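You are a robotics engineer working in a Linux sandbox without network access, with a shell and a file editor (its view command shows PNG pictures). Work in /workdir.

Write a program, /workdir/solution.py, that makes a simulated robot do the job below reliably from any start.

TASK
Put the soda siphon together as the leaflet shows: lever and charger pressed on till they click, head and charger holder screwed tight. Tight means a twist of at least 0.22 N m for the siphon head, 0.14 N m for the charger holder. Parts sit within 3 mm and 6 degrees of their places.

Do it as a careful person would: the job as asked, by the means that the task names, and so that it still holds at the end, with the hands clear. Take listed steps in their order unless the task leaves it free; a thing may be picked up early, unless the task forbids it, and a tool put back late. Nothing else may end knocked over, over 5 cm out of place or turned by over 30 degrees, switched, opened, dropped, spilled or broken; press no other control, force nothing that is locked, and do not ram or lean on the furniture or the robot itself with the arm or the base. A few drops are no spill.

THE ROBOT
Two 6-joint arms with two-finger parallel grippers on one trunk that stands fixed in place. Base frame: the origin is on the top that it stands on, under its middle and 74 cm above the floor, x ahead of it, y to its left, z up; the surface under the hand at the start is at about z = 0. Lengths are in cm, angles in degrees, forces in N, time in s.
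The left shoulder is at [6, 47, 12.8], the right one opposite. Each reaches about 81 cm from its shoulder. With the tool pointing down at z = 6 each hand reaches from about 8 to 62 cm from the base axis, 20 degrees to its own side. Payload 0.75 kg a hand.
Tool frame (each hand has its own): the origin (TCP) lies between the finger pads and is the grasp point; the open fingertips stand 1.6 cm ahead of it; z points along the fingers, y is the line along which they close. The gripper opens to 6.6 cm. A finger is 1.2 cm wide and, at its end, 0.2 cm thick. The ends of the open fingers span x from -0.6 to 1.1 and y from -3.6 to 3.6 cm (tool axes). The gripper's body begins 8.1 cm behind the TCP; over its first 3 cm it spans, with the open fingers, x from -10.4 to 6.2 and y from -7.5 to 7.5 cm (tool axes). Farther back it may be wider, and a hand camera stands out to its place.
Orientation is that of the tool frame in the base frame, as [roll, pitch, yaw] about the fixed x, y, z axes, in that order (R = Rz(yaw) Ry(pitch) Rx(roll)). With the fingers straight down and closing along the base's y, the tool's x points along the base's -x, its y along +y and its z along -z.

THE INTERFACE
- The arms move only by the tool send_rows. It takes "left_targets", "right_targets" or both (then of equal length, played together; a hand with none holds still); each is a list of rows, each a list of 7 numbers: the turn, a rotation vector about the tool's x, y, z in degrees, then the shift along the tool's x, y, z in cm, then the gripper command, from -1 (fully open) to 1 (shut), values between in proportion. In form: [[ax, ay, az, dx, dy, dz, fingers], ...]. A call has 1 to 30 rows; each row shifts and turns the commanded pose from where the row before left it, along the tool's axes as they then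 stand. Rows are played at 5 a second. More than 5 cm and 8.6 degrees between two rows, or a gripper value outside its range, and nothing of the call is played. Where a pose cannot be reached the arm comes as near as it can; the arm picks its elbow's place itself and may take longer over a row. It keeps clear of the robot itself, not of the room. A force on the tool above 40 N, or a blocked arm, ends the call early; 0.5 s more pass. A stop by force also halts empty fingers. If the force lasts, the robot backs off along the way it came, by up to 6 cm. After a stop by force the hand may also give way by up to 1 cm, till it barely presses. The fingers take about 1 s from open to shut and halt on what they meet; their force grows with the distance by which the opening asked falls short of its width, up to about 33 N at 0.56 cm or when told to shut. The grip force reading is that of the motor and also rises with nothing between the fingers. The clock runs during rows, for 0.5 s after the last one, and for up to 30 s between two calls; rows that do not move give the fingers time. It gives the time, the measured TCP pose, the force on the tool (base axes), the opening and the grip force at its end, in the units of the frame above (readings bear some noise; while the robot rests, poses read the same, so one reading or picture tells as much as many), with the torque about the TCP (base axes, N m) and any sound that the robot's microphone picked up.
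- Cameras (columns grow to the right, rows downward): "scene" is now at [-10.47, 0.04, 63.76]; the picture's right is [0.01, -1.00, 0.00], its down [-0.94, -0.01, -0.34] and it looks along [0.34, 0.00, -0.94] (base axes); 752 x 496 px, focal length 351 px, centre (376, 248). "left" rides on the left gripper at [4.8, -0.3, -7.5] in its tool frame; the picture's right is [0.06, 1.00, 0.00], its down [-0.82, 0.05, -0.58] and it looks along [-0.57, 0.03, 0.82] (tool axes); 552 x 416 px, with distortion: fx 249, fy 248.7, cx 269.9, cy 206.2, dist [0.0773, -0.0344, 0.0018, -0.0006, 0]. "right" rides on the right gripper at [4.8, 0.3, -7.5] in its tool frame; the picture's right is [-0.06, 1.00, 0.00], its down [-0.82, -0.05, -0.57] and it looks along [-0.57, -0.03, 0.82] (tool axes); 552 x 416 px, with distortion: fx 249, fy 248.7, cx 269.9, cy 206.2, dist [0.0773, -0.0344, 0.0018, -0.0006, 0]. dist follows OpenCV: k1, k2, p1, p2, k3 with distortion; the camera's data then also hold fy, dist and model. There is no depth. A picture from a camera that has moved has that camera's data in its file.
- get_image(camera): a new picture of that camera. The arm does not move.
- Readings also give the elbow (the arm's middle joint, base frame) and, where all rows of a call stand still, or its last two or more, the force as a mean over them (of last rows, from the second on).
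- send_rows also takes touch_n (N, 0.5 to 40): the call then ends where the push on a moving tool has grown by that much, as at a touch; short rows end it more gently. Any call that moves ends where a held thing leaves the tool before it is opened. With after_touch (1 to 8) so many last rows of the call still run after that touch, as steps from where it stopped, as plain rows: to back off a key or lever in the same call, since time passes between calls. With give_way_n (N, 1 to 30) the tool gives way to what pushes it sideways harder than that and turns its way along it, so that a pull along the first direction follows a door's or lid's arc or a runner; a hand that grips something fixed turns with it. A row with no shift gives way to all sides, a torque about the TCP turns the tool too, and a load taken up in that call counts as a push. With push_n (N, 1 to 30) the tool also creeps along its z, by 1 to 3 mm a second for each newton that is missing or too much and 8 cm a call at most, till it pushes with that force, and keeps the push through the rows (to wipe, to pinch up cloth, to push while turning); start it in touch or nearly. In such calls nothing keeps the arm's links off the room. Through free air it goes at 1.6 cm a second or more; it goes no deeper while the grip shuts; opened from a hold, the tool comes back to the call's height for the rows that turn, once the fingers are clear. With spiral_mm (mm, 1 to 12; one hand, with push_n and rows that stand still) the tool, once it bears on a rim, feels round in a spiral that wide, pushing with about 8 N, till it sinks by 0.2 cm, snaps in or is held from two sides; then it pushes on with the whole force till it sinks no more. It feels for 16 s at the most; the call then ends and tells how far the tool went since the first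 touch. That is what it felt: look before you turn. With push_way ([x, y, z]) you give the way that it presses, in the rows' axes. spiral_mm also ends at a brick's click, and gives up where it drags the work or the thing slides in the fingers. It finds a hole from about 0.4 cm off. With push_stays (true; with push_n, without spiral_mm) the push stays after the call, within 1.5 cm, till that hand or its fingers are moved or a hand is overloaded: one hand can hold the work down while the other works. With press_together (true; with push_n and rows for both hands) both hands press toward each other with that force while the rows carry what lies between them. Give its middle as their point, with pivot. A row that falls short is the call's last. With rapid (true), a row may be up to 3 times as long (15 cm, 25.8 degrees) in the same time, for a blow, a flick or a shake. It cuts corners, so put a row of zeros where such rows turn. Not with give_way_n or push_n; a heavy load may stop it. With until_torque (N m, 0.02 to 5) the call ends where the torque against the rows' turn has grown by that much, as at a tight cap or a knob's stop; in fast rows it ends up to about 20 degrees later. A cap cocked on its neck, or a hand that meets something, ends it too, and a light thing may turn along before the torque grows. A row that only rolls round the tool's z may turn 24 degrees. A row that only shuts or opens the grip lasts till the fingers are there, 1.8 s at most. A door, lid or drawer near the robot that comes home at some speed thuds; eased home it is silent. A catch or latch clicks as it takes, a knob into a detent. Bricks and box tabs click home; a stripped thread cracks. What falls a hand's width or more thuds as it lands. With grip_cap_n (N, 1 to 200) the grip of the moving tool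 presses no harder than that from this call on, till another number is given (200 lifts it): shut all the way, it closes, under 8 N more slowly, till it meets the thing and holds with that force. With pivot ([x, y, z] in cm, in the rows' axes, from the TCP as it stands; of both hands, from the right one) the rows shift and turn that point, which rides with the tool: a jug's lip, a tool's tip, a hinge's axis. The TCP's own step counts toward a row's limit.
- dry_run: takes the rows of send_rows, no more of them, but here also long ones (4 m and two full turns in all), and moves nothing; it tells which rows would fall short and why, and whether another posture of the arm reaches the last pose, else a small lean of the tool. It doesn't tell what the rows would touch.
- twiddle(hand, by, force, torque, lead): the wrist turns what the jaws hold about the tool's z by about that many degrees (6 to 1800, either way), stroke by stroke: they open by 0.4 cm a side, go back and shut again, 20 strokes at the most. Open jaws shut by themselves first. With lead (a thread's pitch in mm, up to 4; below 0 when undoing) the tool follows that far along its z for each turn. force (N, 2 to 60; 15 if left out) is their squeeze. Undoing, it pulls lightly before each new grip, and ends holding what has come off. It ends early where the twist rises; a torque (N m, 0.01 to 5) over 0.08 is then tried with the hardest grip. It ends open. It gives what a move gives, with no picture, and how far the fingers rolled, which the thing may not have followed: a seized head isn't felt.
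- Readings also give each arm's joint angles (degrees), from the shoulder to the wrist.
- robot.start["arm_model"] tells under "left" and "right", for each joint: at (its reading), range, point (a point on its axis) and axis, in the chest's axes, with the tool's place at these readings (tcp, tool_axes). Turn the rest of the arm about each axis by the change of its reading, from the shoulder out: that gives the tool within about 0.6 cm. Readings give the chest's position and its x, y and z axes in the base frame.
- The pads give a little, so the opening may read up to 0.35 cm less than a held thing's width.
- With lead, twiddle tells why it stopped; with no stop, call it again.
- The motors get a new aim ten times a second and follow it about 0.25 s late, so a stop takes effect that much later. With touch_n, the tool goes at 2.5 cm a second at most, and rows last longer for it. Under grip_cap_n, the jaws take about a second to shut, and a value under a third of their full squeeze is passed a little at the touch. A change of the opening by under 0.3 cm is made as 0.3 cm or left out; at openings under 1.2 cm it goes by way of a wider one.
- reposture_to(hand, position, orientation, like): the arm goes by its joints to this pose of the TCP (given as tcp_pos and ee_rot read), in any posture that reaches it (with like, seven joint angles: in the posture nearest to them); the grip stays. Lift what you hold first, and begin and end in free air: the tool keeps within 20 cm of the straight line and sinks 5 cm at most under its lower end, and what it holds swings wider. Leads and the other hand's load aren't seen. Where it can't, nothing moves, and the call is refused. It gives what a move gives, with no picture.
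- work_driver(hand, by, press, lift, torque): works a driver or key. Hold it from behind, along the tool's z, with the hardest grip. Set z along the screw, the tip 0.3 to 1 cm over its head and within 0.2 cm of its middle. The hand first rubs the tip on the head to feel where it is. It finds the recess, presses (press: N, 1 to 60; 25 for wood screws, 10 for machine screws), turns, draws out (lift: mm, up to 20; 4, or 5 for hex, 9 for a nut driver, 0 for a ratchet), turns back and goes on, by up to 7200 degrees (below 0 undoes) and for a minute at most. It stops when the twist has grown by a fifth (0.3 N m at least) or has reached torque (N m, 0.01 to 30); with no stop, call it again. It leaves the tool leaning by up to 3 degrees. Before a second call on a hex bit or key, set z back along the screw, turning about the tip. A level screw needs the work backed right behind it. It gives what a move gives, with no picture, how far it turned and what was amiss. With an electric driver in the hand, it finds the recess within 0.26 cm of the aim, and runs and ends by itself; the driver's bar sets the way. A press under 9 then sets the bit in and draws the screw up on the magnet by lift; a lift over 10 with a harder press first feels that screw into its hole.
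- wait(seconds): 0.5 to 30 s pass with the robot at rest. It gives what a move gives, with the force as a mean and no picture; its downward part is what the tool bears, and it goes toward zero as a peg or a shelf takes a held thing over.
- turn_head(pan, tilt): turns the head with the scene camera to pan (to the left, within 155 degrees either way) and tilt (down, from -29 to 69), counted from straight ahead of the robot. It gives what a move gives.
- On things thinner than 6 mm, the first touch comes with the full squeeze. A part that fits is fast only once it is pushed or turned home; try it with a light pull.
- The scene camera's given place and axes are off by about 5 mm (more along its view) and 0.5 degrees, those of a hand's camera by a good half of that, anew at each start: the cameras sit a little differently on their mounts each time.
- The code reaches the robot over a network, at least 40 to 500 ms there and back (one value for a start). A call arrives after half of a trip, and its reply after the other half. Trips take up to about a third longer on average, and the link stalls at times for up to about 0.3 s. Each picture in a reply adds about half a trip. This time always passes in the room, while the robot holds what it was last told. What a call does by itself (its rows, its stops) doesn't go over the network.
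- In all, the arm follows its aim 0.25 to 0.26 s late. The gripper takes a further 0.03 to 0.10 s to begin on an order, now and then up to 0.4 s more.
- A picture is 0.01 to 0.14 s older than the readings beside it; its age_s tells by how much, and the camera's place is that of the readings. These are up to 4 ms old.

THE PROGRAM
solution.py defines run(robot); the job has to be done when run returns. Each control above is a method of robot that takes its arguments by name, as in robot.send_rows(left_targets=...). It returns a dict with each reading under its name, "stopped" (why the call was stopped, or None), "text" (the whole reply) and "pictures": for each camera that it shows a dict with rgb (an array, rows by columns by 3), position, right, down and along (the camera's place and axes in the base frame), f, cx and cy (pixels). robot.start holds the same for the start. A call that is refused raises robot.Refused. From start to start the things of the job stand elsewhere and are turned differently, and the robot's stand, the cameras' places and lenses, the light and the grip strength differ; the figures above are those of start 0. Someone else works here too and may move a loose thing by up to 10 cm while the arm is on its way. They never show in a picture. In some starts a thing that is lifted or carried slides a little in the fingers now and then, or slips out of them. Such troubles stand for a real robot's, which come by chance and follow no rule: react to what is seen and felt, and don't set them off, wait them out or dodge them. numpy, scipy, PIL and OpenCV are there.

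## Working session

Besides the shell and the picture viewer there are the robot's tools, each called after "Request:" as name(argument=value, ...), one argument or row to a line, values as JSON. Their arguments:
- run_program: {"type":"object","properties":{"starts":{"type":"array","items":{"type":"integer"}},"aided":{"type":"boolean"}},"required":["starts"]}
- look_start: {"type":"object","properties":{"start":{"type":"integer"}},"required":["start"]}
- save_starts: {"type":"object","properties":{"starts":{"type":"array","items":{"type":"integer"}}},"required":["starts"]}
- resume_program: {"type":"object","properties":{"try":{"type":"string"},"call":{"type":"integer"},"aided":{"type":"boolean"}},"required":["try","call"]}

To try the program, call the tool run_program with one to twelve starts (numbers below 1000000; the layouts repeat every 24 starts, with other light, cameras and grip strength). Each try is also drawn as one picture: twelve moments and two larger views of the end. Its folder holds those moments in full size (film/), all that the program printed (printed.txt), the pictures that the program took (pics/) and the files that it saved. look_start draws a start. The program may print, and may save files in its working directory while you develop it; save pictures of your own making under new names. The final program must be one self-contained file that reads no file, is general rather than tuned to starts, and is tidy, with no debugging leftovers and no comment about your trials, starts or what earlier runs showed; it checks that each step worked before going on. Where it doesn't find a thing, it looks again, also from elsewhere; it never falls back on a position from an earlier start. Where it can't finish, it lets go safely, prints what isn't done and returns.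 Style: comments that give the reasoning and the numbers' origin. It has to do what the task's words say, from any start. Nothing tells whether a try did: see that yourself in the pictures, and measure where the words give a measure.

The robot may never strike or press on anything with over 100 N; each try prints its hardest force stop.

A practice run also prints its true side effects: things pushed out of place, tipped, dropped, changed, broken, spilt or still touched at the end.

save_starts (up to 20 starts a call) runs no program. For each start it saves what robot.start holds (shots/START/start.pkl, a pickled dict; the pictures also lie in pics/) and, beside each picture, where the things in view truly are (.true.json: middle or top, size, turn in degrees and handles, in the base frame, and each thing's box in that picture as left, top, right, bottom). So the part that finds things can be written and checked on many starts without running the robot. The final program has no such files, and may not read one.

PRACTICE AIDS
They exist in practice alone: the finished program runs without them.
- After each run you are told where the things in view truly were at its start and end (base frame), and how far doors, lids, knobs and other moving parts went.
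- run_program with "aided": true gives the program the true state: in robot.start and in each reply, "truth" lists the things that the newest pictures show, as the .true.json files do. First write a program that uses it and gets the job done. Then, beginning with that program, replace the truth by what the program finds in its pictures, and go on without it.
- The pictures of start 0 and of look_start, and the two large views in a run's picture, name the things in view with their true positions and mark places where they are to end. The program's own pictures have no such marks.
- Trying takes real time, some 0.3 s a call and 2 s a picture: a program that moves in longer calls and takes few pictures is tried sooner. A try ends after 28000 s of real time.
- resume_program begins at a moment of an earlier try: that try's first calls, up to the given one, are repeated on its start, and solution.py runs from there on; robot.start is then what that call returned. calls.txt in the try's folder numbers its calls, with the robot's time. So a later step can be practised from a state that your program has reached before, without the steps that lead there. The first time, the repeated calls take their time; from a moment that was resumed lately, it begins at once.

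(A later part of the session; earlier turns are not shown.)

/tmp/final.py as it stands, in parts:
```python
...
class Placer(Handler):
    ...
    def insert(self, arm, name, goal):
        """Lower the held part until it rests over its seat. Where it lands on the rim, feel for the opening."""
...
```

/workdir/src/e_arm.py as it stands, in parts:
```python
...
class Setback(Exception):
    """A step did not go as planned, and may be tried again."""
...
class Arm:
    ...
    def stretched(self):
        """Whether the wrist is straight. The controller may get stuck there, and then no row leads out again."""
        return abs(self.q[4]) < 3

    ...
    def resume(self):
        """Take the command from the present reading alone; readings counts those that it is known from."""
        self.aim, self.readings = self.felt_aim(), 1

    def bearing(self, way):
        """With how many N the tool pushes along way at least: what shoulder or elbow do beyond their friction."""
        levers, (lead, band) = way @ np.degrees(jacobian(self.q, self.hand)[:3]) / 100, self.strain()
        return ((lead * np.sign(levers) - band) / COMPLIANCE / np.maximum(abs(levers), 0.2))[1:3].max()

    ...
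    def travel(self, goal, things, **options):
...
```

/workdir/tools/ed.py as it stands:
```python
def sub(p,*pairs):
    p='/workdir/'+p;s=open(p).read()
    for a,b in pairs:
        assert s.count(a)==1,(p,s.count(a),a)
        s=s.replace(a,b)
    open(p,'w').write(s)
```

```bash
cd /workdir && ls && diff bak/src_058/e_arm.py src/e_arm.py; diff -rq bak/src_058 src; cat tools/build.sh
```

```text
__pycache__
bak
exp
pics
runs
shots
solution.py
src
start0
tools
view
82a83,86
>     def stretched(self):
>         """Whether the wrist is straight. The controller may get stuck there, and then no row leads out again."""
>         return abs(self.q[4]) < 3
> 
192,193c196,197
<         running mean that tells where its command lies gets one more value. A stop begins that mean anew, and so does a
<         stall, which shows as a command more than 1.3 cm off the felt one (otherwise they agree within 1 cm)."""
---
>         running mean that tells where its command lies gets one more value. That mean begins anew after a stop, a row that
>         falls short, or a command more than 1.3 cm off the felt one (otherwise they agree within 1 cm)."""
205a210,215
>             if "out of reach" in reply["text"]:   # each row counts from the one before, so the rest would lead astray
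>                 note("SHORT", self.q, aims[-1])
>                 self.resume()
>                 if abs(self.aim - aims[-1]).max() > 5 and not self.stretched():
>                     raise Setback(f"the {self.hand} arm has fallen short")
>                 return
261,262d270
<         if behind >= 2:
<             self.resume()   # held up with nothing felt: the controller has not taken those steps
319a328,334
>         if self.stretched():   # bend it by its joint alone, and go on from there
>             q = np.r_[self.q[:4], 6 * np.sign(goal[4]), self.q[5]]
>             T = forward(q, self.hand)
>             self.read(self.robot.reposture_to(hand=self.hand, position=T[:3, 3].tolist(), like=np.insert(q, 2, 0).tolist(),
>                                               orientation=Rotation.from_matrix(T[:3, :3]).as_euler("xyz", True).tolist()))
>             self.resume()
>             self.travel(goal, things, **options)
Files bak/src_058/e_arm.py and src/e_arm.py differ
#!/bin/bash
# usage: build.sh [extra files]
cd /workdir; cat src/*.py "$@" > solution.py; python3 -m py_compile solution.py && wc -l solution.py
```

```bash
cd /workdir && cat src/e_arm.py
```

```text
# ---------------------------------------------------------------- arms

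PACE = np.array([0.2, 0.2, 0.15, 0.13, 0.13, 0.13])   # about how many rows a degree of each joint takes
COMPLIANCE = np.array([0.44, 0.43, 0.26, 0.6, 0.6, 4.0])   # degrees that a command leads for 1 N m read, as measured
LOADED = 0.62   # beyond its friction, a joint needs only this share of that lead

# What makes an arm's true pose differ from its reading, and the spread of each: zero of the six joints, shift and turn
# of the camera about the fingertips, give of the joints under the arm's weight, shift and tilt of the shoulder.
ZERO, MOUNT, GIVE, FOOT = (slice(k, k + 6) for k in range(0, 24, 6))
SPREAD = np.r_[1, 0.5, 0.5, 3, 2, 3, [0.03] * 3, [0.3] * 3, 0.01, 0.05, 0.1, 0.4, 0.4, 0.01, [0.2] * 3, 0.4, 0.4, 0.01]


class Setback(Exception):
    """A step did not go as planned, and may be tried again."""


def eased(count):
    t = np.arange(1, count + 1) / count
    return t - 0.6 * np.sin(2 * np.pi * t) / (2 * np.pi)


def between(a, b, t):
    """Joint angles on the way from a to b. Where the wrist stretches, its two rolls share an axis and the arm
    could not tell them apart, so they stand still there."""
    fine = np.linspace(0, 1, 60)
    free = np.cumsum(abs(a[4] + fine * (b[4] - a[4])) > 12) + 1e-6 * fine
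    roll = np.interp(t, fine, (free - free[0]) / (free[-1] - free[0]))
    return a + np.stack([t, t, t, roll, t, roll], -1) * (b - a)


def in_range(q):
    """Clear of the joints' limits, of the stretched elbow and of the stretched wrist."""
    inside = (q > LOW + (5, 5, 26, 8, 4, 6)) & (q < HIGH - (5, 4, 8, 8, 6, 6))
    return inside.all(-1) & (abs(q[..., 4]) > 18)


def shortened(way, more, reach):
    """The shortest free way through the corners of this one, the middles of its legs, and more postures. A corner costs
    two rows, and legs are checked only as needed."""
    middles = np.array([between(a, b, 0.5) for a, b in zip(way, way[1:])])
    nodes, last = list(np.r_[way, middles[in_range(middles)], more]), len(way) - 1
    cost, good = norm((np.array(nodes)[:, None] - nodes) * PACE, axis=2) + 2, {(k, k + 1) for k in range(last)}
    while True:
        before, way = dijkstra(cost.T, indices=last, return_predecessors=True)[1], [0]
        while way[-1] != last:
            way.append(before[way[-1]])
        for i, j in zip(way, way[1:]):
            if (i, j) not in good and reach(nodes[i], nodes[j]) is not nodes[j]:
                cost[i, j] = 0
                break
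            good.add((i, j))
        else:
            return np.array(nodes)[way]


class Arm:
    """Joint angles are always as read; poses are always true, as far as the calibration knows."""

    def __init__(self, robot, hand, sounds):
        self.robot, self.hand, self.sounds, self.other = robot, hand, sounds, None
        self.errors = np.zeros(24)
        self.opening = OPEN
        self.load = self.grasp = None   # the held part's name and its pose in the tool's frame, and by which grip it is held
        self.read(robot.start)
        # The camera's pose in the tool's frame: first as it is given, later as the fingertips in its pictures show it.
        self.mount = inv(forward(self.q, hand)) @ given_pose(robot.start["pictures"][hand])
        self.glimpses = []             # the views of that part since it last moved in the fingers, and its pose then
        self.snags = np.zeros((0, 6))  # postures that the arm was held up on its way to
        self.unbent = None             # the tool's last pose in a creep at which it bore next to no load
        self.resume()
        self.random = np.random.default_rng(0)

    # ---- where it is

    def read(self, reply):
        axes = Rotation.from_euler("xyz", reply[self.hand + "_ee_rot"], degrees=True).as_matrix()
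        self.q = refine(np.delete(reply[self.hand + "_joint angles"], 2),
                        pose(reply[self.hand + "_tcp_pos"], axes), self.hand)
        self.reply, self.width = reply, reply[self.hand + "_gripper_width"]

    def stretched(self):
        """Whether the wrist is straight. The controller may get stuck there, and then no row leads out again."""
        return abs(self.q[4]) < 3

    def foot(self):
        place = pose(shoulder(self.hand))
        return nudge(place, self.errors[FOOT]) @ inv(place)

    def links(self, q):
        q = q + self.errors[ZERO]
        return self.foot() @ chain(q + self.errors[GIVE] * gravity(q, self.hand), self.hand)

    def camera(self, q):
        return self.links(q)[..., 6, :, :] @ nudge(TIPS, self.errors[MOUNT]) @ inv(TIPS) @ self.mount

    @property
    def tool(self):
        return self.links(self.q)[6]

    def joints(self, T, bend=None):
        q = backward(inv(self.foot()) @ T, self.hand, np.sign(self.q[4]) if bend is None else bend)
        return q - self.errors[GIVE] * gravity(q, self.hand) - self.errors[ZERO]

    def spheres(self, q=None):
        """The arm without its fingers, as balls in the base frame."""
        links = self.links(self.q if q is None else q)
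        return np.concatenate([np.c_[apply(links[k], b[:, :3]), b[:, 3]]
                               for k, b in ((6, HAND), (2, FOREARM), (1, UPPER_ARM))])

    def finger_spheres(self):
        local = finger_balls(self.width)
        return np.c_[apply(self.tool, local[:, :3]), local[:, 3]][local[:, 3] > 0.3]

    def clearance(self, q, things, opening=None, load=(), near=(), floor=0.0):
        """Room around the arm at joint angles q (n, 6). The load, which is the held part unless given, is meant to
        come close to the things named in near; it and the fingers may do so with the table if that is named."""
        links = self.links(q)
        fingers = finger_balls(max(self.width, self.opening) if opening is None else opening)
        rigid = np.r_[fingers, HAND]
        centres, as_read = (np.concatenate([apply(T[:, k], b[:, :3]) for k, b in ((6, rigid), (2, FOREARM), (1, UPPER_ARM))], 1)
                            for T in (links, chain(q, self.hand)))
        radii = np.r_[rigid[:, 3], FOREARM[:, 3], UPPER_ARM[:, 3]]
        a, b, c = len(fingers), len(rigid), len(rigid) + len(FOREARM)
        low = 2.0 * ("table" in near)
        others = np.r_[self.other.spheres(), self.other.finger_spheres()]

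        def apart(p, r, p2, r2):
            square = (p ** 2).sum(-1)[..., None] + (p2 ** 2).sum(-1)[..., None, :] - 2 * p @ np.swapaxes(p2, -1, -2)
            return (np.sqrt(np.maximum(square, 0)) - r2).min(-1) - r

        room = [distance([s for thing in things.items() for s in placed(*thing)], centres) - radii,
                centres[:, :c, 2] - floor + low * (np.arange(c) < a) - radii[:c],
                np.minimum(distance(STAND[:3], centres[:, :c]), distance(SHELL, as_read[:, :c]) + 0.6) - radii[:c],
                apart(centres, radii, others[:, :3], others[:, 3]),
                apart(centres[:, :b], radii[:b], centres[:, c:], radii[c:]) + 0.5,
                apart(centres[:, a:b - 3], radii[a:b - 3], centres[:, b:c], radii[b:c]) + 2.5]
        load = self.load if load == () else load
        if load:
            points = apply(links[:, 6] @ load[1], HULL[load[0]])
            solids = STAND + [s for thing in things.items() if thing[0] not in near for s in placed(*thing)]
            room += [distance(solids, points) - 0.1, points[..., 2] - floor + low,
                     apart(points, 0, others[:, :3], others[:, 3]), apart(points, 0, centres[:, c:], radii[c:])]
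            if load[0] == "bottle":   # it is carried upright: a lean of 25 degrees counts as touching
                room.append(50 * ((links[:, 6] @ load[1])[:, 2, 2:3] - 0.906))
        return np.concatenate(room, 1).min(1)

    # ---- how it moves

    def lag(self, q, slack=0):
        """How far each joint's command must lie beyond q: by its sag under the arm's weight, and by the share slack
        (-1 to 1) of its friction's dead band. Both were measured by moving the joints to and fro."""
        load = gravity(q, self.hand)
        sag = (0, -0.2, 0.1, 0, -0.05, 0) - load * (0, 0.177, 0.11, 0.8, 0.43, 0)
        return sag + slack * ((0.12, 0.47, 0.4, 0.08, 0.19, 0.17) + abs(load) * (0, 0.098, 0, 0, 0, 0))

    def effort(self):
        """The torque that each joint's motor works against, friction and all. The force is given for the wrist."""
        axes, links = lever_arms(self.q, self.hand)
        force = self.reply.get(self.hand + "_mean force", self.reply[self.hand + "_force"])
        return np.cross(axes, links[4, :3, 3] - links[:6, :3, 3]) @ force / 100 + axes @ self.reply[self.hand + "_torque"]

    def strain(self):
        """That effort as a lead of the command, and the most that friction alone accounts for."""
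        return (0, 0.3, 0, 0, 0, 0) - COMPLIANCE * self.effort(), self.lag(self.q, 1) - self.lag(self.q)

    def felt_aim(self):
        """The arm does not tell its command, but the motors' effort shows how far off that lies."""
        lead, band = self.strain()
        return self.q + self.lag(self.q) + LOADED * lead + (1 - LOADED) * np.clip(lead, -1.3 * band, 1.3 * band)

    def resume(self):
        """Take the command from the present reading alone; readings counts those that it is known from."""
        self.aim, self.readings = self.felt_aim(), 1

    def bearing(self, way):
        """With how many N the tool pushes along way at least: what shoulder or elbow do beyond their friction."""
        levers, (lead, band) = way @ np.degrees(jacobian(self.q, self.hand)[:3]) / 100, self.strain()
        return ((lead * np.sign(levers) - band) / COMPLIANCE / np.maximum(abs(levers), 0.2))[1:3].max()

    def rows(self, aims, longest=(8.5, 4.9)):
        out = []
        for a, b in zip([self.aim] + list(aims), aims):
            for count in range(1, 30):
                T = forward(np.linspace(a, b, count + 1), self.hand)
                steps = inv(T[:-1]) @ T[1:]
                rows = np.c_[rotvec(steps[:, :3, :3]), steps[:, :3, 3], [max(1 - 2 * self.opening / OPEN, -1)] * count]
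                if norm(rows[:, :3], axis=1).max() < longest[0] and norm(rows[:, 3:6], axis=1).max() < longest[1]:
                    break
            out += rows.tolist()
        return out

    def play(self, aims, hold=2, free=False, **options):
        """Send the arm through these commands, and give it hold rows to come to rest. In free air (free), the
        running mean that tells where its command lies gets one more value. That mean begins anew after a stop, a row that
        falls short, or a command more than 1.3 cm off the felt one (otherwise they agree within 1 cm)."""
        rows = self.rows(list(aims) + [aims[-1]] * hold)
        self.aim = aims[-1]
        for k in range(0, len(rows), 30):
            reply = self.robot.send_rows(**{self.hand + "_targets": rows[k:k + 30]}, **options)
            self.read(reply)
            self.other.read(reply)
            self.sounds += re.findall("snap|pop", reply.get("heard") or "")
            if reply["stopped"]:
                self.resume()
                if "torque" not in reply["stopped"]:
                    raise Setback(f"the {self.hand} arm was stopped: {reply['stopped']}")
                return
            if "out of reach" in reply["text"]:   # each row counts from the one before, so the rest would lead astray
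                note("SHORT", self.q, aims[-1])
                self.resume()
                if abs(self.aim - aims[-1]).max() > 5 and not self.stretched():
                    raise Setback(f"the {self.hand} arm has fallen short")
                return
        if hold and norm(gap(*forward(np.array([self.aim, self.felt_aim()]), self.hand))[:3]) > 1.3:
            note("STALL", self.q)
            self.resume()
        elif free:
            self.readings = min(self.readings + 1, 5)
            self.aim = self.aim + (self.felt_aim() - self.aim) / self.readings

    def follow(self, path, **options):
        """Move through these joint angles, a row each, with the commands led by the joints' lag."""
        aims, last, sag = [], self.q, self.lag(self.q)
        slack = np.clip((self.aim - last - sag) / (self.lag(last, 1) - sag), -1, 1)
        for q in path:
            slack, last = np.clip(slack + (q - last) / 0.15, -1, 1), q
            aims.append(q + self.lag(q, slack))
        self.play(aims, **options)

    def pushing(self, force):
        """The command at which the tool pushes with this force (N, base axes) where it now is."""
        lead = LOADED * COMPLIANCE * (force @ np.degrees(jacobian(self.q, self.hand)[:3])) / 100
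        return self.q + lead + self.lag(self.q, np.clip(lead / 0.2, -1, 1))

    def push(self, force, rows=1, **options):
        self.play(np.linspace(self.aim, self.pushing(force), rows + 1)[1:], **options)

    def slide(self, *poses, pace=1.2, **options):
        """On straight lines through these poses, by about pace (cm) a row."""
        path = [self.q]
        for a, b in zip((self.tool,) + poses, poses):
            step = gap(a, b)
            t = eased(int(max(norm(step[:3]) / pace, norm(step[3:]) / 5)) + 1)[:, None]
            path += list(self.joints(pose(a[:3, 3] + t * step[:3], rot(t * step[3:]) @ a[:3, :3])))
        if not ((path > LOW) & (path < HIGH)).all() or abs(np.diff(path, axis=0)).max() > 25:
            raise Setback(f"the {self.hand} arm cannot reach along that line")
        self.follow(path[1:], **options)

    def creep(self, T, way, point=(0, 0, 0), step=0.25, force=4.0):
        """Go on along way, in which the arm has just moved, until this point of the tool is where it is at pose T, or
        something holds it back with this force; tell how far is left. The command's turn is coarse (some 0.4 degrees), so
        only its place is changed, by small steps, each of which also takes back what the last one strayed."""
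        point, behind, self.unbent = np.array(point, float), 0.0, self.tool
        miss = apply(T, point) - apply(self.tool, point)
        while miss @ way > 0.07 and behind < np.interp(self.bearing(way) - force, (-0.01, 0, 3, 8, 9), (2, 0.3, 0.05, 0.05, 0)):
            ahead = min(miss @ way, step)
            shift = ahead * way + np.clip(0.8 * (miss - (miss @ way) * way), -0.2, 0.2)
            # The base joint moves the tool sideways alone, so its dead band has to be crossed on purpose.
            swing = jacobian(self.q, self.hand)[:3, 0]
            turn_ = shift @ swing / (swing @ swing)
            if abs(turn_) > 0.04:
                shift += swing * np.clip(0.1 * np.sign(turn_) - (self.aim - self.q)[0], *sorted((0, 0.2 * np.sign(turn_))))
            self.play([backward(pose(shift) @ forward(self.aim, self.hand), self.hand, np.sign(self.aim[4]))])
            before, miss = miss, apply(T, point) - apply(self.tool, point)
            behind = max(0.0, behind + max(ahead, 0.15) - (before - miss) @ way - 0.08)
            if self.bearing(way) < 4:
                self.unbent = self.tool
            note("   creep", miss, behind, gap(self.tool, T)[3:], self.bearing(way))
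        return miss @ way

    def reaches(self, T, within, **options):
        """Creep along the fingers to the pose T, and tell whether it came this close; if not, T is shunned from now on."""
        arrived = self.creep(T, self.tool[:3, 2], **options) < within
        if self.bearing(self.tool[:3, 2]) > 4:   # fingers that bear on the table would jam as they shut
            self.push(0 * Z)
        self.snags = self.snags if arrived else np.r_[self.snags, [self.joints(T)]]
        return arrived

    def approach(self, T, way, last=0.5, **options):
        """Along way to the pose T: quickly, then the last stretch (cm) with care."""
        self.slide(pose(-last * way) @ T, pace=0.8)
        return self.creep(T, way, **options)

    def route(self, goal, things, margin=2.0, **options):
        """Corners of a free way to the goal. From each end a tree of free legs grows toward postures above or behind that
        end, then toward ever wilder random ones, until the two meet."""
        ends = np.array([self.q, goal])
        least = self.clearance(ends, things, **options)

        def reach(a, b):
            """b, if the way there is free; else a posture a little short of what is in the way."""
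            q = between(a, b, np.linspace(0, 1, int(2.5 * norm((b - a) * PACE)) + 3))
            # Near its two ends the way may be as tight as the ends themselves.
            allowed = (least - 0.15 + 0.5 * np.maximum(norm((q[:, None] - ends) * PACE, axis=2) - 0.5, 0)).min(1)
            free = self.clearance(q, things, **options) > np.minimum(allowed, margin)
            return b if free.all() else q[int(0.75 * free.argmin())]

        def grow(tree, target):
            way = tree[norm(([way[-1] for way in tree] - target) * PACE, axis=1).argmin()]
            q = reach(way[-1], target)
            if q is target or in_range(q) and abs(q - way[-1]).max() > 2:
                tree.append(way + [q])
            return tree[-1][-1] is q

        if reach(self.q, goal) is goal:
            return ends
        up, back = np.array([(4, 0), (0, 5), (5, 5), (10, 0), (12, 5), (18, 0), (20, 8)]).T[:, :, None]
        near = np.stack([self.joints(pose(up * Z) @ self.links(q)[6] @ pose(-back * Z), np.sign(q[4])) for q in ends], 1)
        near, trees = near.reshape(-1, 6), ([[self.q]], [[goal]])
        for k in range(3000):
            own, other = trees[k % 2], trees[1 - k % 2]
            wide = np.array([25, 25, 30, 30, 35, 50]) * min(0.5 + k / 100, 1.6) * self.random.random()
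            target = near[k] if k < len(near) else own[self.random.integers(len(own))][-1] + wide * self.random.normal(size=6)
            if in_range(target) and grow(own, target) and grow(other, own[-1][-1]) and other[-1][-1] is own[-1][-1]:
                return shortened(np.array(trees[0][-1] + trees[1][-1][-2::-1]), near[in_range(near)], reach)
        raise Setback(f"the {self.hand} arm finds no free way")

    def travel(self, goal, things, **options):
        corners, path = self.route(goal, things, **options), []
        for a, b in zip(corners, corners[1:]):
            T = forward(between(a, b, np.linspace(0, 1, 21)), self.hand)
            steps = inv(T[:-1]) @ T[1:]
            count = 20 * max(norm(steps[:, :3, 3], axis=1).max() / 2.8, norm(rotvec(steps[:, :3, :3]), axis=1).max() / 5.3)
            path += [*between(a, b, eased(int(count) + 2)), b]
        self.follow(path, free=True)
        if self.stretched():   # bend it by its joint alone, and go on from there
            q = np.r_[self.q[:4], 6 * np.sign(goal[4]), self.q[5]]
            T = forward(q, self.hand)
            self.read(self.robot.reposture_to(hand=self.hand, position=T[:3, 3].tolist(), like=np.insert(q, 2, 0).tolist(),
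                                              orientation=Rotation.from_matrix(T[:3, :3]).as_euler("xyz", True).tolist()))
            self.resume()
            self.travel(goal, things, **options)

    def grip(self, opening, **options):
        self.opening = opening
        self.play([self.aim], hold=3, **options)
```

```bash
cd /workdir && cat src/n_job.py && sed -n 255,266p bak/src_058/e_arm.py && cat exp/m15.py && cat exp/dev.py
```

```text
# ---------------------------------------------------------------- the job

ATTEMPTS = 7   # at one step


class Job(Fastener):
    def steps_left(self):
        self.listen()
        for name in STEPS:
            if name not in self.fitted:
                yield self.place, name
            if name in TOPS and name not in self.fast:
                yield self.screw if TOPS[name].twist else self.press, name

    def recover(self, keep):
        """Get clear after a setback. A part that is still in the fingers may be kept for the next attempt."""
        for arm in self.arms:
            if arm is self.steadying:
                continue
            if arm.load:
                arm.grip(0)
                if not holds(arm, arm.grasp.width):
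                    self.missing[arm.load[0]], arm.load = arm.tool @ arm.load[1], None
            if arm.clearance(arm.q[None], self.things)[0] < 1.4:
                if arm.load:
                    self.get_clear(arm, Z, 2)
                else:
                    arm.push(0 * Z, rows=4, hold=0)
                    arm.grip(arm.width + SLACK if arm.opening < arm.width - 0.3 else arm.opening, grip_cap_n=200)
                    self.get_clear(arm, -arm.tool[:3, 2], 5)
            if arm.load and (not keep or arm.load[0] == "bottle"):
                self.set_down(arm)
            # Where a tall thing has gone is not known, so the way is over the top of it.
            self.park(arm, floor=TALLEST * any(name in self.missing for name in ("bottle", "block", "dip tube")))

    def assemble(self):
        """Always do the first step that is still open; what has failed is thus tried again."""
        trouble, fewest = False, np.inf
        while True:
            left = len(list(self.steps_left()))
            self.attempts, fewest = (self.attempts + 1) * (left >= fewest), min(left, fewest)
            if self.attempts >= ATTEMPTS:
                return
            try:
                if trouble:
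                    self.recover(keep=self.attempts % 2 == 1)
                trouble = False
                if not left:
                    self.let_go()
                self.review()
                steps = list(self.steps_left())
                if not steps:
                    return self.let_go()
                save(self, f"{left}_{self.attempts}")
                note("STEP", steps[0][0].__name__, steps[0][1], self.arms[0].reply["time"])
                steps[0][0](steps[0][1])
            except (Setback, self.robot.Refused) as setback:
                print("Setback:", setback)
                note("SETBACK", setback)
                trouble = True

    def finish(self):
        """Leave the hands empty and clear, and tell what is not done."""
        for action in (lambda: self.recover(keep=False), self.let_go):
            try:
                action()
            except Exception as trouble:
                print("Setback:", trouble)
        left = [f"{action.__name__} the {name}" for action, name in self.steps_left()]
        print("Not done: " + ", ".join(left) if left else "The siphon is put together.")


def run(robot):
    job = Job(robot)
    try:
        job.survey()
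        job.assemble()
    except Exception as trouble:   # whatever it is, the hands still have to be freed
        print("Giving up:", repr(trouble))
        note(traceback.format_exc())
    job.finish()
            self.play([backward(pose(shift) @ forward(self.aim, self.hand), self.hand, np.sign(self.aim[4]))])
            before, miss = miss, apply(T, point) - apply(self.tool, point)
            behind = max(0.0, behind + max(ahead, 0.15) - (before - miss) @ way - 0.08)
            if self.bearing(way) < 4:
                self.unbent = self.tool
            note("   creep", miss, behind, gap(self.tool, T)[3:], self.bearing(way))
        if behind >= 2:
            self.resume()   # held up with nothing felt: the controller has not taken those steps
        return miss @ way

    def reaches(self, T, within, **options):
        """Creep along the fingers to the pose T, and tell whether it came this close; if not, T is shunned from now on."""


def main(robot):
    job = load(robot, "/workdir/runs/058_start210/state_11_0.pkl")
    job.things = {}
    rng = np.random.default_rng(1)
    for arm in job.arms:
        job.park(arm, floor=TALLEST)
    arm = job.arms[1]
    def pick(sign):
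        while True:
            q = np.array([rng.uniform(0, 45), rng.uniform(-30, 0), rng.uniform(75, 110), rng.uniform(-50, 50), sign * rng.uniform(20, 60), rng.uniform(-40, 40)])
            if in_range(q) and arm.clearance(q[None], {}, floor=30)[0] > 2:
                return q
    for k in range(50):
        q = pick(-1 if k % 2 == 0 else 1)
        try:
            arm.travel(q, {}, floor=28 if k else 16)
        except Setback as s:
            note("SETBACK", s)
        note("cross", k, abs(arm.q - q).max(), arm.readings)
    for k in range(8):
        q = pick(-1 if k % 2 == 0 else 1)
        try:
            arm.follow(np.linspace(arm.q, np.r_[arm.q[:4], 0.2, arm.q[5]], 14)[1:])
        except Setback as s:
            note("SETBACK", s)
        note("stretched", arm.q)
        try:
            arm.travel(q, {}, floor=28)
        except (Setback, robot.Refused) as s:
            note("SETBACK", s)
        note("out", k, abs(arm.q - q).max(), arm.readings)
    job.park(arm, floor=TALLEST)


import pickle, os, traceback
np.set_printoptions(precision=2, suppress=True, linewidth=200)
LOG, SHOWN, REC = [], [], []


def note(*a):
    with open("log.txt", "a") as f:
        f.write(f"{len(REC[0].calls) + REC[0].base - 1 if REC else 0:3d} " + " ".join(f"{x:.2f}" if isinstance(x, float) else str(x) for x in a) + "\n")


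def show(view, name, T, things=(), wanted=True, sz=200):
    if not wanted: return
    shape = SHAPES[name]
    held, view.held = view.held, [h for h in view.held if h[0] is not shape]
    P, u, n, l, p = view.outline(shape, T, things)
    view.held = held
    H, W = view.rgb.shape[:2]
    w = u if len(u) > 5 and name != "bottle" else view.project(apply(T, shape.mid[shape.mid[:, 2] > shape.mid[:, 2].max() - 3]))
    lo, hi = np.clip(w.min(0), 0, [W, H]), np.clip(w.max(0), 0, [W, H])
    c, k = (lo + hi) / 2, sz / ((hi - lo).max() * 1.3 + 30)
    A = np.array([[k, 0, sz / 2 - k * c[0]], [0, k, sz / 2 - k * c[1]]])
    im = cv2.warpAffine(view.rgb[..., ::-1], A, (sz, sz), flags=cv2.INTER_CUBIC)
    if len(u):
        off, sure = view.edges(u, n, p, 1.5)
        for q, g in zip(u @ A[:, :2].T + A[:, 2], sure * ramp(abs(off), 1.6, .6)):
            cv2.circle(im, tuple((q * 16).astype(int)), 12, (0, 255, 0) if g > .4 else (255, 0, 255), -1, cv2.LINE_AA, 4)
    label = f"{len(REC[0].calls) + REC[0].base - 1 if REC else 0} {name}"
    cv2.putText(im, label, (3, 13), 0, 0.45, (0, 0, 0), 3); cv2.putText(im, label, (3, 13), 0, 0.45, (0, 255, 255), 1)
    SHOWN.append((int(label.split()[0]), cv2.imencode('.jpg', im)[1]))


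class Rec:
    def __init__(s, robot):
        s._r = robot; s.start = robot.start; s.Refused = robot.Refused; s.calls = [0]; s.base = 0; REC[:] = [s]
        s.f = open('stream.pkl', 'wb'); pickle.dump(('start', {}, robot.start), s.f)

    def __getattr__(s, n):
        f = getattr(s._r, n)
        def g(**k):
            r = f(**k); s.calls.append(0); pickle.dump((n, k, r), s.f)
            odd = [l for l in r.get("text", "").split("\n") if l and not l.startswith(("time", "left", "right", "chest", "head pan", "picture"))]
            if odd and n != "get_image":
                note("TEXT", odd, [k for k in r if not k.startswith(("time", "left", "right", "chest", "head pan", "picture", "text", "stopped"))])
            return r
        return g

    def dump(s):
        s.f.close()
        with open('stream.pkl', 'rb') as f:
            pickle.dump([pickle.load(f) for _ in s.calls], open('calls.pkl', 'wb'))
        os.remove('stream.pkl')
        pickle.dump(SHOWN, open('shown.pkl', 'wb'))


def save(job, tag):
    n = len(REC[0].calls) + REC[0].base - 1
    note("SAVE", tag)
    state = {k: v for k, v in job.__dict__.items() if k not in ("robot", "arms")}
    state = {k: ("ARM", v.hand) if isinstance(v, Arm) else v for k, v in state.items()}
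    pickle.dump((n, state, [{k: tuple(v) if isinstance(v, Grip) else [a.load[1]] * bool(v) if k == "glimpses" and a.load else [] if k == "glimpses" else v for k, v in a.__dict__.items() if k not in ("robot", "other")} for a in job.arms]), open(f"state_{tag}.pkl", "wb"))


def load(robot, path, call=None):
    n, state, arms = pickle.load(open(path, "rb"))
    job = Job.__new__(Job)
    job.robot, job.arms = robot, tuple(Arm.__new__(Arm) for _ in arms)
    for a, d, o in zip(job.arms, arms, job.arms[::-1]):
        d['mount'] = d.get('true_mount', d['mount'])
        a.__dict__.update({'readings': 1, 'snags': np.zeros((0, 6)), 'glimpses': [d['load'][1]] if d['load'] else [], **d}, robot=robot, other=o)
        a.grasp = a.grasp and Grip(*a.grasp)
    for a in job.arms: a.sounds = state.get("sounds", [])
    job.__dict__.update({k: job.arms[v[1] == "right"] if isinstance(v, tuple) and len(v) == 2 and isinstance(v[0], str) and v[0] == "ARM" else v for k, v in state.items()})
    if job.table.dtype == bool: job.table = table_under(pickle.load(open(os.path.dirname(path) + "/state_11_0.pkl", "rb"))[1]["things"])
    robot.base = call or n
    if call:
        for a in job.arms:
            a.read(robot.start)
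            a.aim, a.readings = a.felt_aim(), 1
    return job


main = run


def run(robot):
    robot = Rec(robot)
    try:
        main(robot)
    except Exception:
        note(traceback.format_exc())
        print(traceback.format_exc()[-400:])
    finally:
        robot.dump()
```

```bash
cd /workdir && cat > /tmp/e.py <<'EOF'
import sys; sys.path.insert(0,'tools')
from ed import sub
sub('src/e_arm.py',
("""self.bearing(way))
        return miss @ way
""","""self.bearing(way))
        if behind >= 2:
            self.resume()   # held up with nothing felt: the controller has not taken those steps
        return miss @ way
"""),
("""            self.resume()
            self.travel(goal, things, **options)
""","""            self.resume()
            if self.stretched():
                raise Setback(f"the {self.hand} wrist does not bend")
            self.travel(goal, things, **options)
"""))
EOF
python3 /tmp/e.py && tools/build.sh exp/dev.py exp/m15.py && diff bak/src_058/e_arm.py src/e_arm.py
```

```text
2463 solution.py
82a83,86
>     def stretched(self):
>         """Whether the wrist is straight. The controller may get stuck there, and then no row leads out again."""
>         return abs(self.q[4]) < 3
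> 
192,193c196,197
<         running mean that tells where its command lies gets one more value. A stop begins that mean anew, and so does a
<         stall, which shows as a command more than 1.3 cm off the felt one (otherwise they agree within 1 cm)."""
---
>         running mean that tells where its command lies gets one more value. That mean begins anew after a stop, a row that
>         falls short, or a command more than 1.3 cm off the felt one (otherwise they agree within 1 cm)."""
205a210,215
>             if "out of reach" in reply["text"]:   # each row counts from the one before, so the rest would lead astray
>                 note("SHORT", self.q, aims[-1])
>                 self.resume()
>                 if abs(self.aim - aims[-1]).max() > 5 and not self.stretched():
>                     raise Setback(f"the {self.hand} arm has fallen short")
>                 return
319a330,338
>         if self.stretched():   # bend it by its joint alone, and go on from there
>             q = np.r_[self.q[:4], 6 * np.sign(goal[4]), self.q[5]]
>             T = forward(q, self.hand)
>             self.read(self.robot.reposture_to(hand=self.hand, position=T[:3, 3].tolist(), like=np.insert(q, 2, 0).tolist(),
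>                                               orientation=Rotation.from_matrix(T[:3, :3]).as_euler("xyz", True).tolist()))
>             self.resume()
>             if self.stretched():
>                 raise Setback(f"the {self.hand} wrist does not bend")
>             self.travel(goal, things, **options)
```

Request:
resume_program(
  try="058_start210",
  call=55,
)

```text
start 210: the program ran to its end; ended at 520 s after 79 calls; force stops 0; side effects: none; picture: runs/061_start210/film.png
truly, at the start (base frame, cm): soda siphon bottle middle [14.8, 28.3, 7.7], turned -180.0 degrees; neck tube middle [12.2, 1.2, 2.4], turned -33.0 degrees; dip tube middle [0.7, 17.8, 8.2], turned -63.0 degrees; gasket middle [-5.0, -11.8, 0.4], turned -75.0 degrees; siphon head middle [1.0, -23.5, 2.8], turned 51.0 degrees; soda charger middle [9.9, -9.7, 0.9], turned 138.0 degrees; charger holder middle [-15.7, -16.7, 1.4], turned 158.0 degrees
truly, at the end (base frame, cm): soda siphon bottle middle [14.8, 28.3, 7.7], turned -180.0 degrees; neck tube middle [12.2, 1.2, 2.4], turned -33.0 degrees; dip tube middle [0.7, 17.8, 8.2], turned -63.0 degrees; gasket middle [-5.0, -11.8, 0.4], turned -75.0 degrees; siphon head middle [1.0, -23.5, 2.8], turned 51.0 degrees; soda charger middle [9.9, -9.7, 0.9], turned 138.0 degrees; charger holder middle [-15.7, -16.7, 1.4], turned 158.0 degrees; leaflet middle [27.5, -8.8, 13.3], turned -90.0 degrees
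```

```bash
cd /workdir && cat runs/061_start210/printed.txt | head; grep -v "creep" runs/061_start210/log.txt | cut -c1-220 | tail -50
```

```text
 78 cross 17 1.19 5
 79 cross 18 0.52 5
 80 cross 19 0.49 5
 81 cross 20 0.21 5
 83 cross 21 0.60 5
 84 cross 22 0.46 5
 85 cross 23 0.46 5
 86 cross 24 0.66 5
 87 cross 25 0.37 5
 88 cross 26 0.56 5
 89 cross 27 0.38 5
 90 cross 28 0.59 5
 91 cross 29 0.48 5
 92 cross 30 0.49 5
 93 cross 31 0.55 5
 94 cross 32 0.62 5
 95 cross 33 0.39 5
 96 cross 34 0.20 5
 97 cross 35 0.76 5
 98 cross 36 0.29 5
 99 cross 37 0.32 5
100 cross 38 0.64 5
101 cross 39 0.73 5
102 cross 40 0.81 5
104 cross 41 0.69 5
106 cross 42 0.45 5
107 SHORT [ 29.98  -9.99  79.57 -25.41  -0.88  31.49] [ 30.28  -9.24  80.82 -47.82  22.57  37.33]
109 cross 43 0.53 2
110 cross 44 0.69 3
111 cross 45 0.20 4
112 cross 46 0.38 5
114 cross 47 0.44 5
116 cross 48 0.51 5
117 cross 49 0.91 5
118 stretched [ 16.66 -28.42  97.8  -43.61   0.53 -35.41]
119 out 0 0.37 5
120 stretched [ 11.98 -13.   103.85 -23.28   0.11  26.02]
121 out 1 0.63 5
122 stretched [ 33.74 -26.43 103.02  33.4    0.61   9.3 ]
123 out 2 0.52 5
124 stretched [  8.72 -22.95  92.27  -2.98   0.2    7.42]
125 out 3 0.57 5
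126 stretched [  9.8   -6.69  84.75  42.41   0.34 -17.09]
127 out 4 0.55 5
128 stretched [  7.72 -15.73  88.76  10.81   0.1  -35.69]
129 out 5 0.34 5
130 stretched [ 37.43 -28.44 104.53  32.79   0.6   11.59]
131 out 6 0.96 5
132 stretched [  7.16 -16.71  90.35   8.92  -0.49  18.52]
133 out 7 0.98 5
```

```bash
cd /workdir && tools/build.sh exp/dev.py && rm -rf bak/src_062 && cp -r src bak/src_062 && df -h /workdir | tail -1 && du -sh runs
```

```text
2429 solution.py
/dev/vda        252G  6.1G   76G   8% /
4.4G	runs
```

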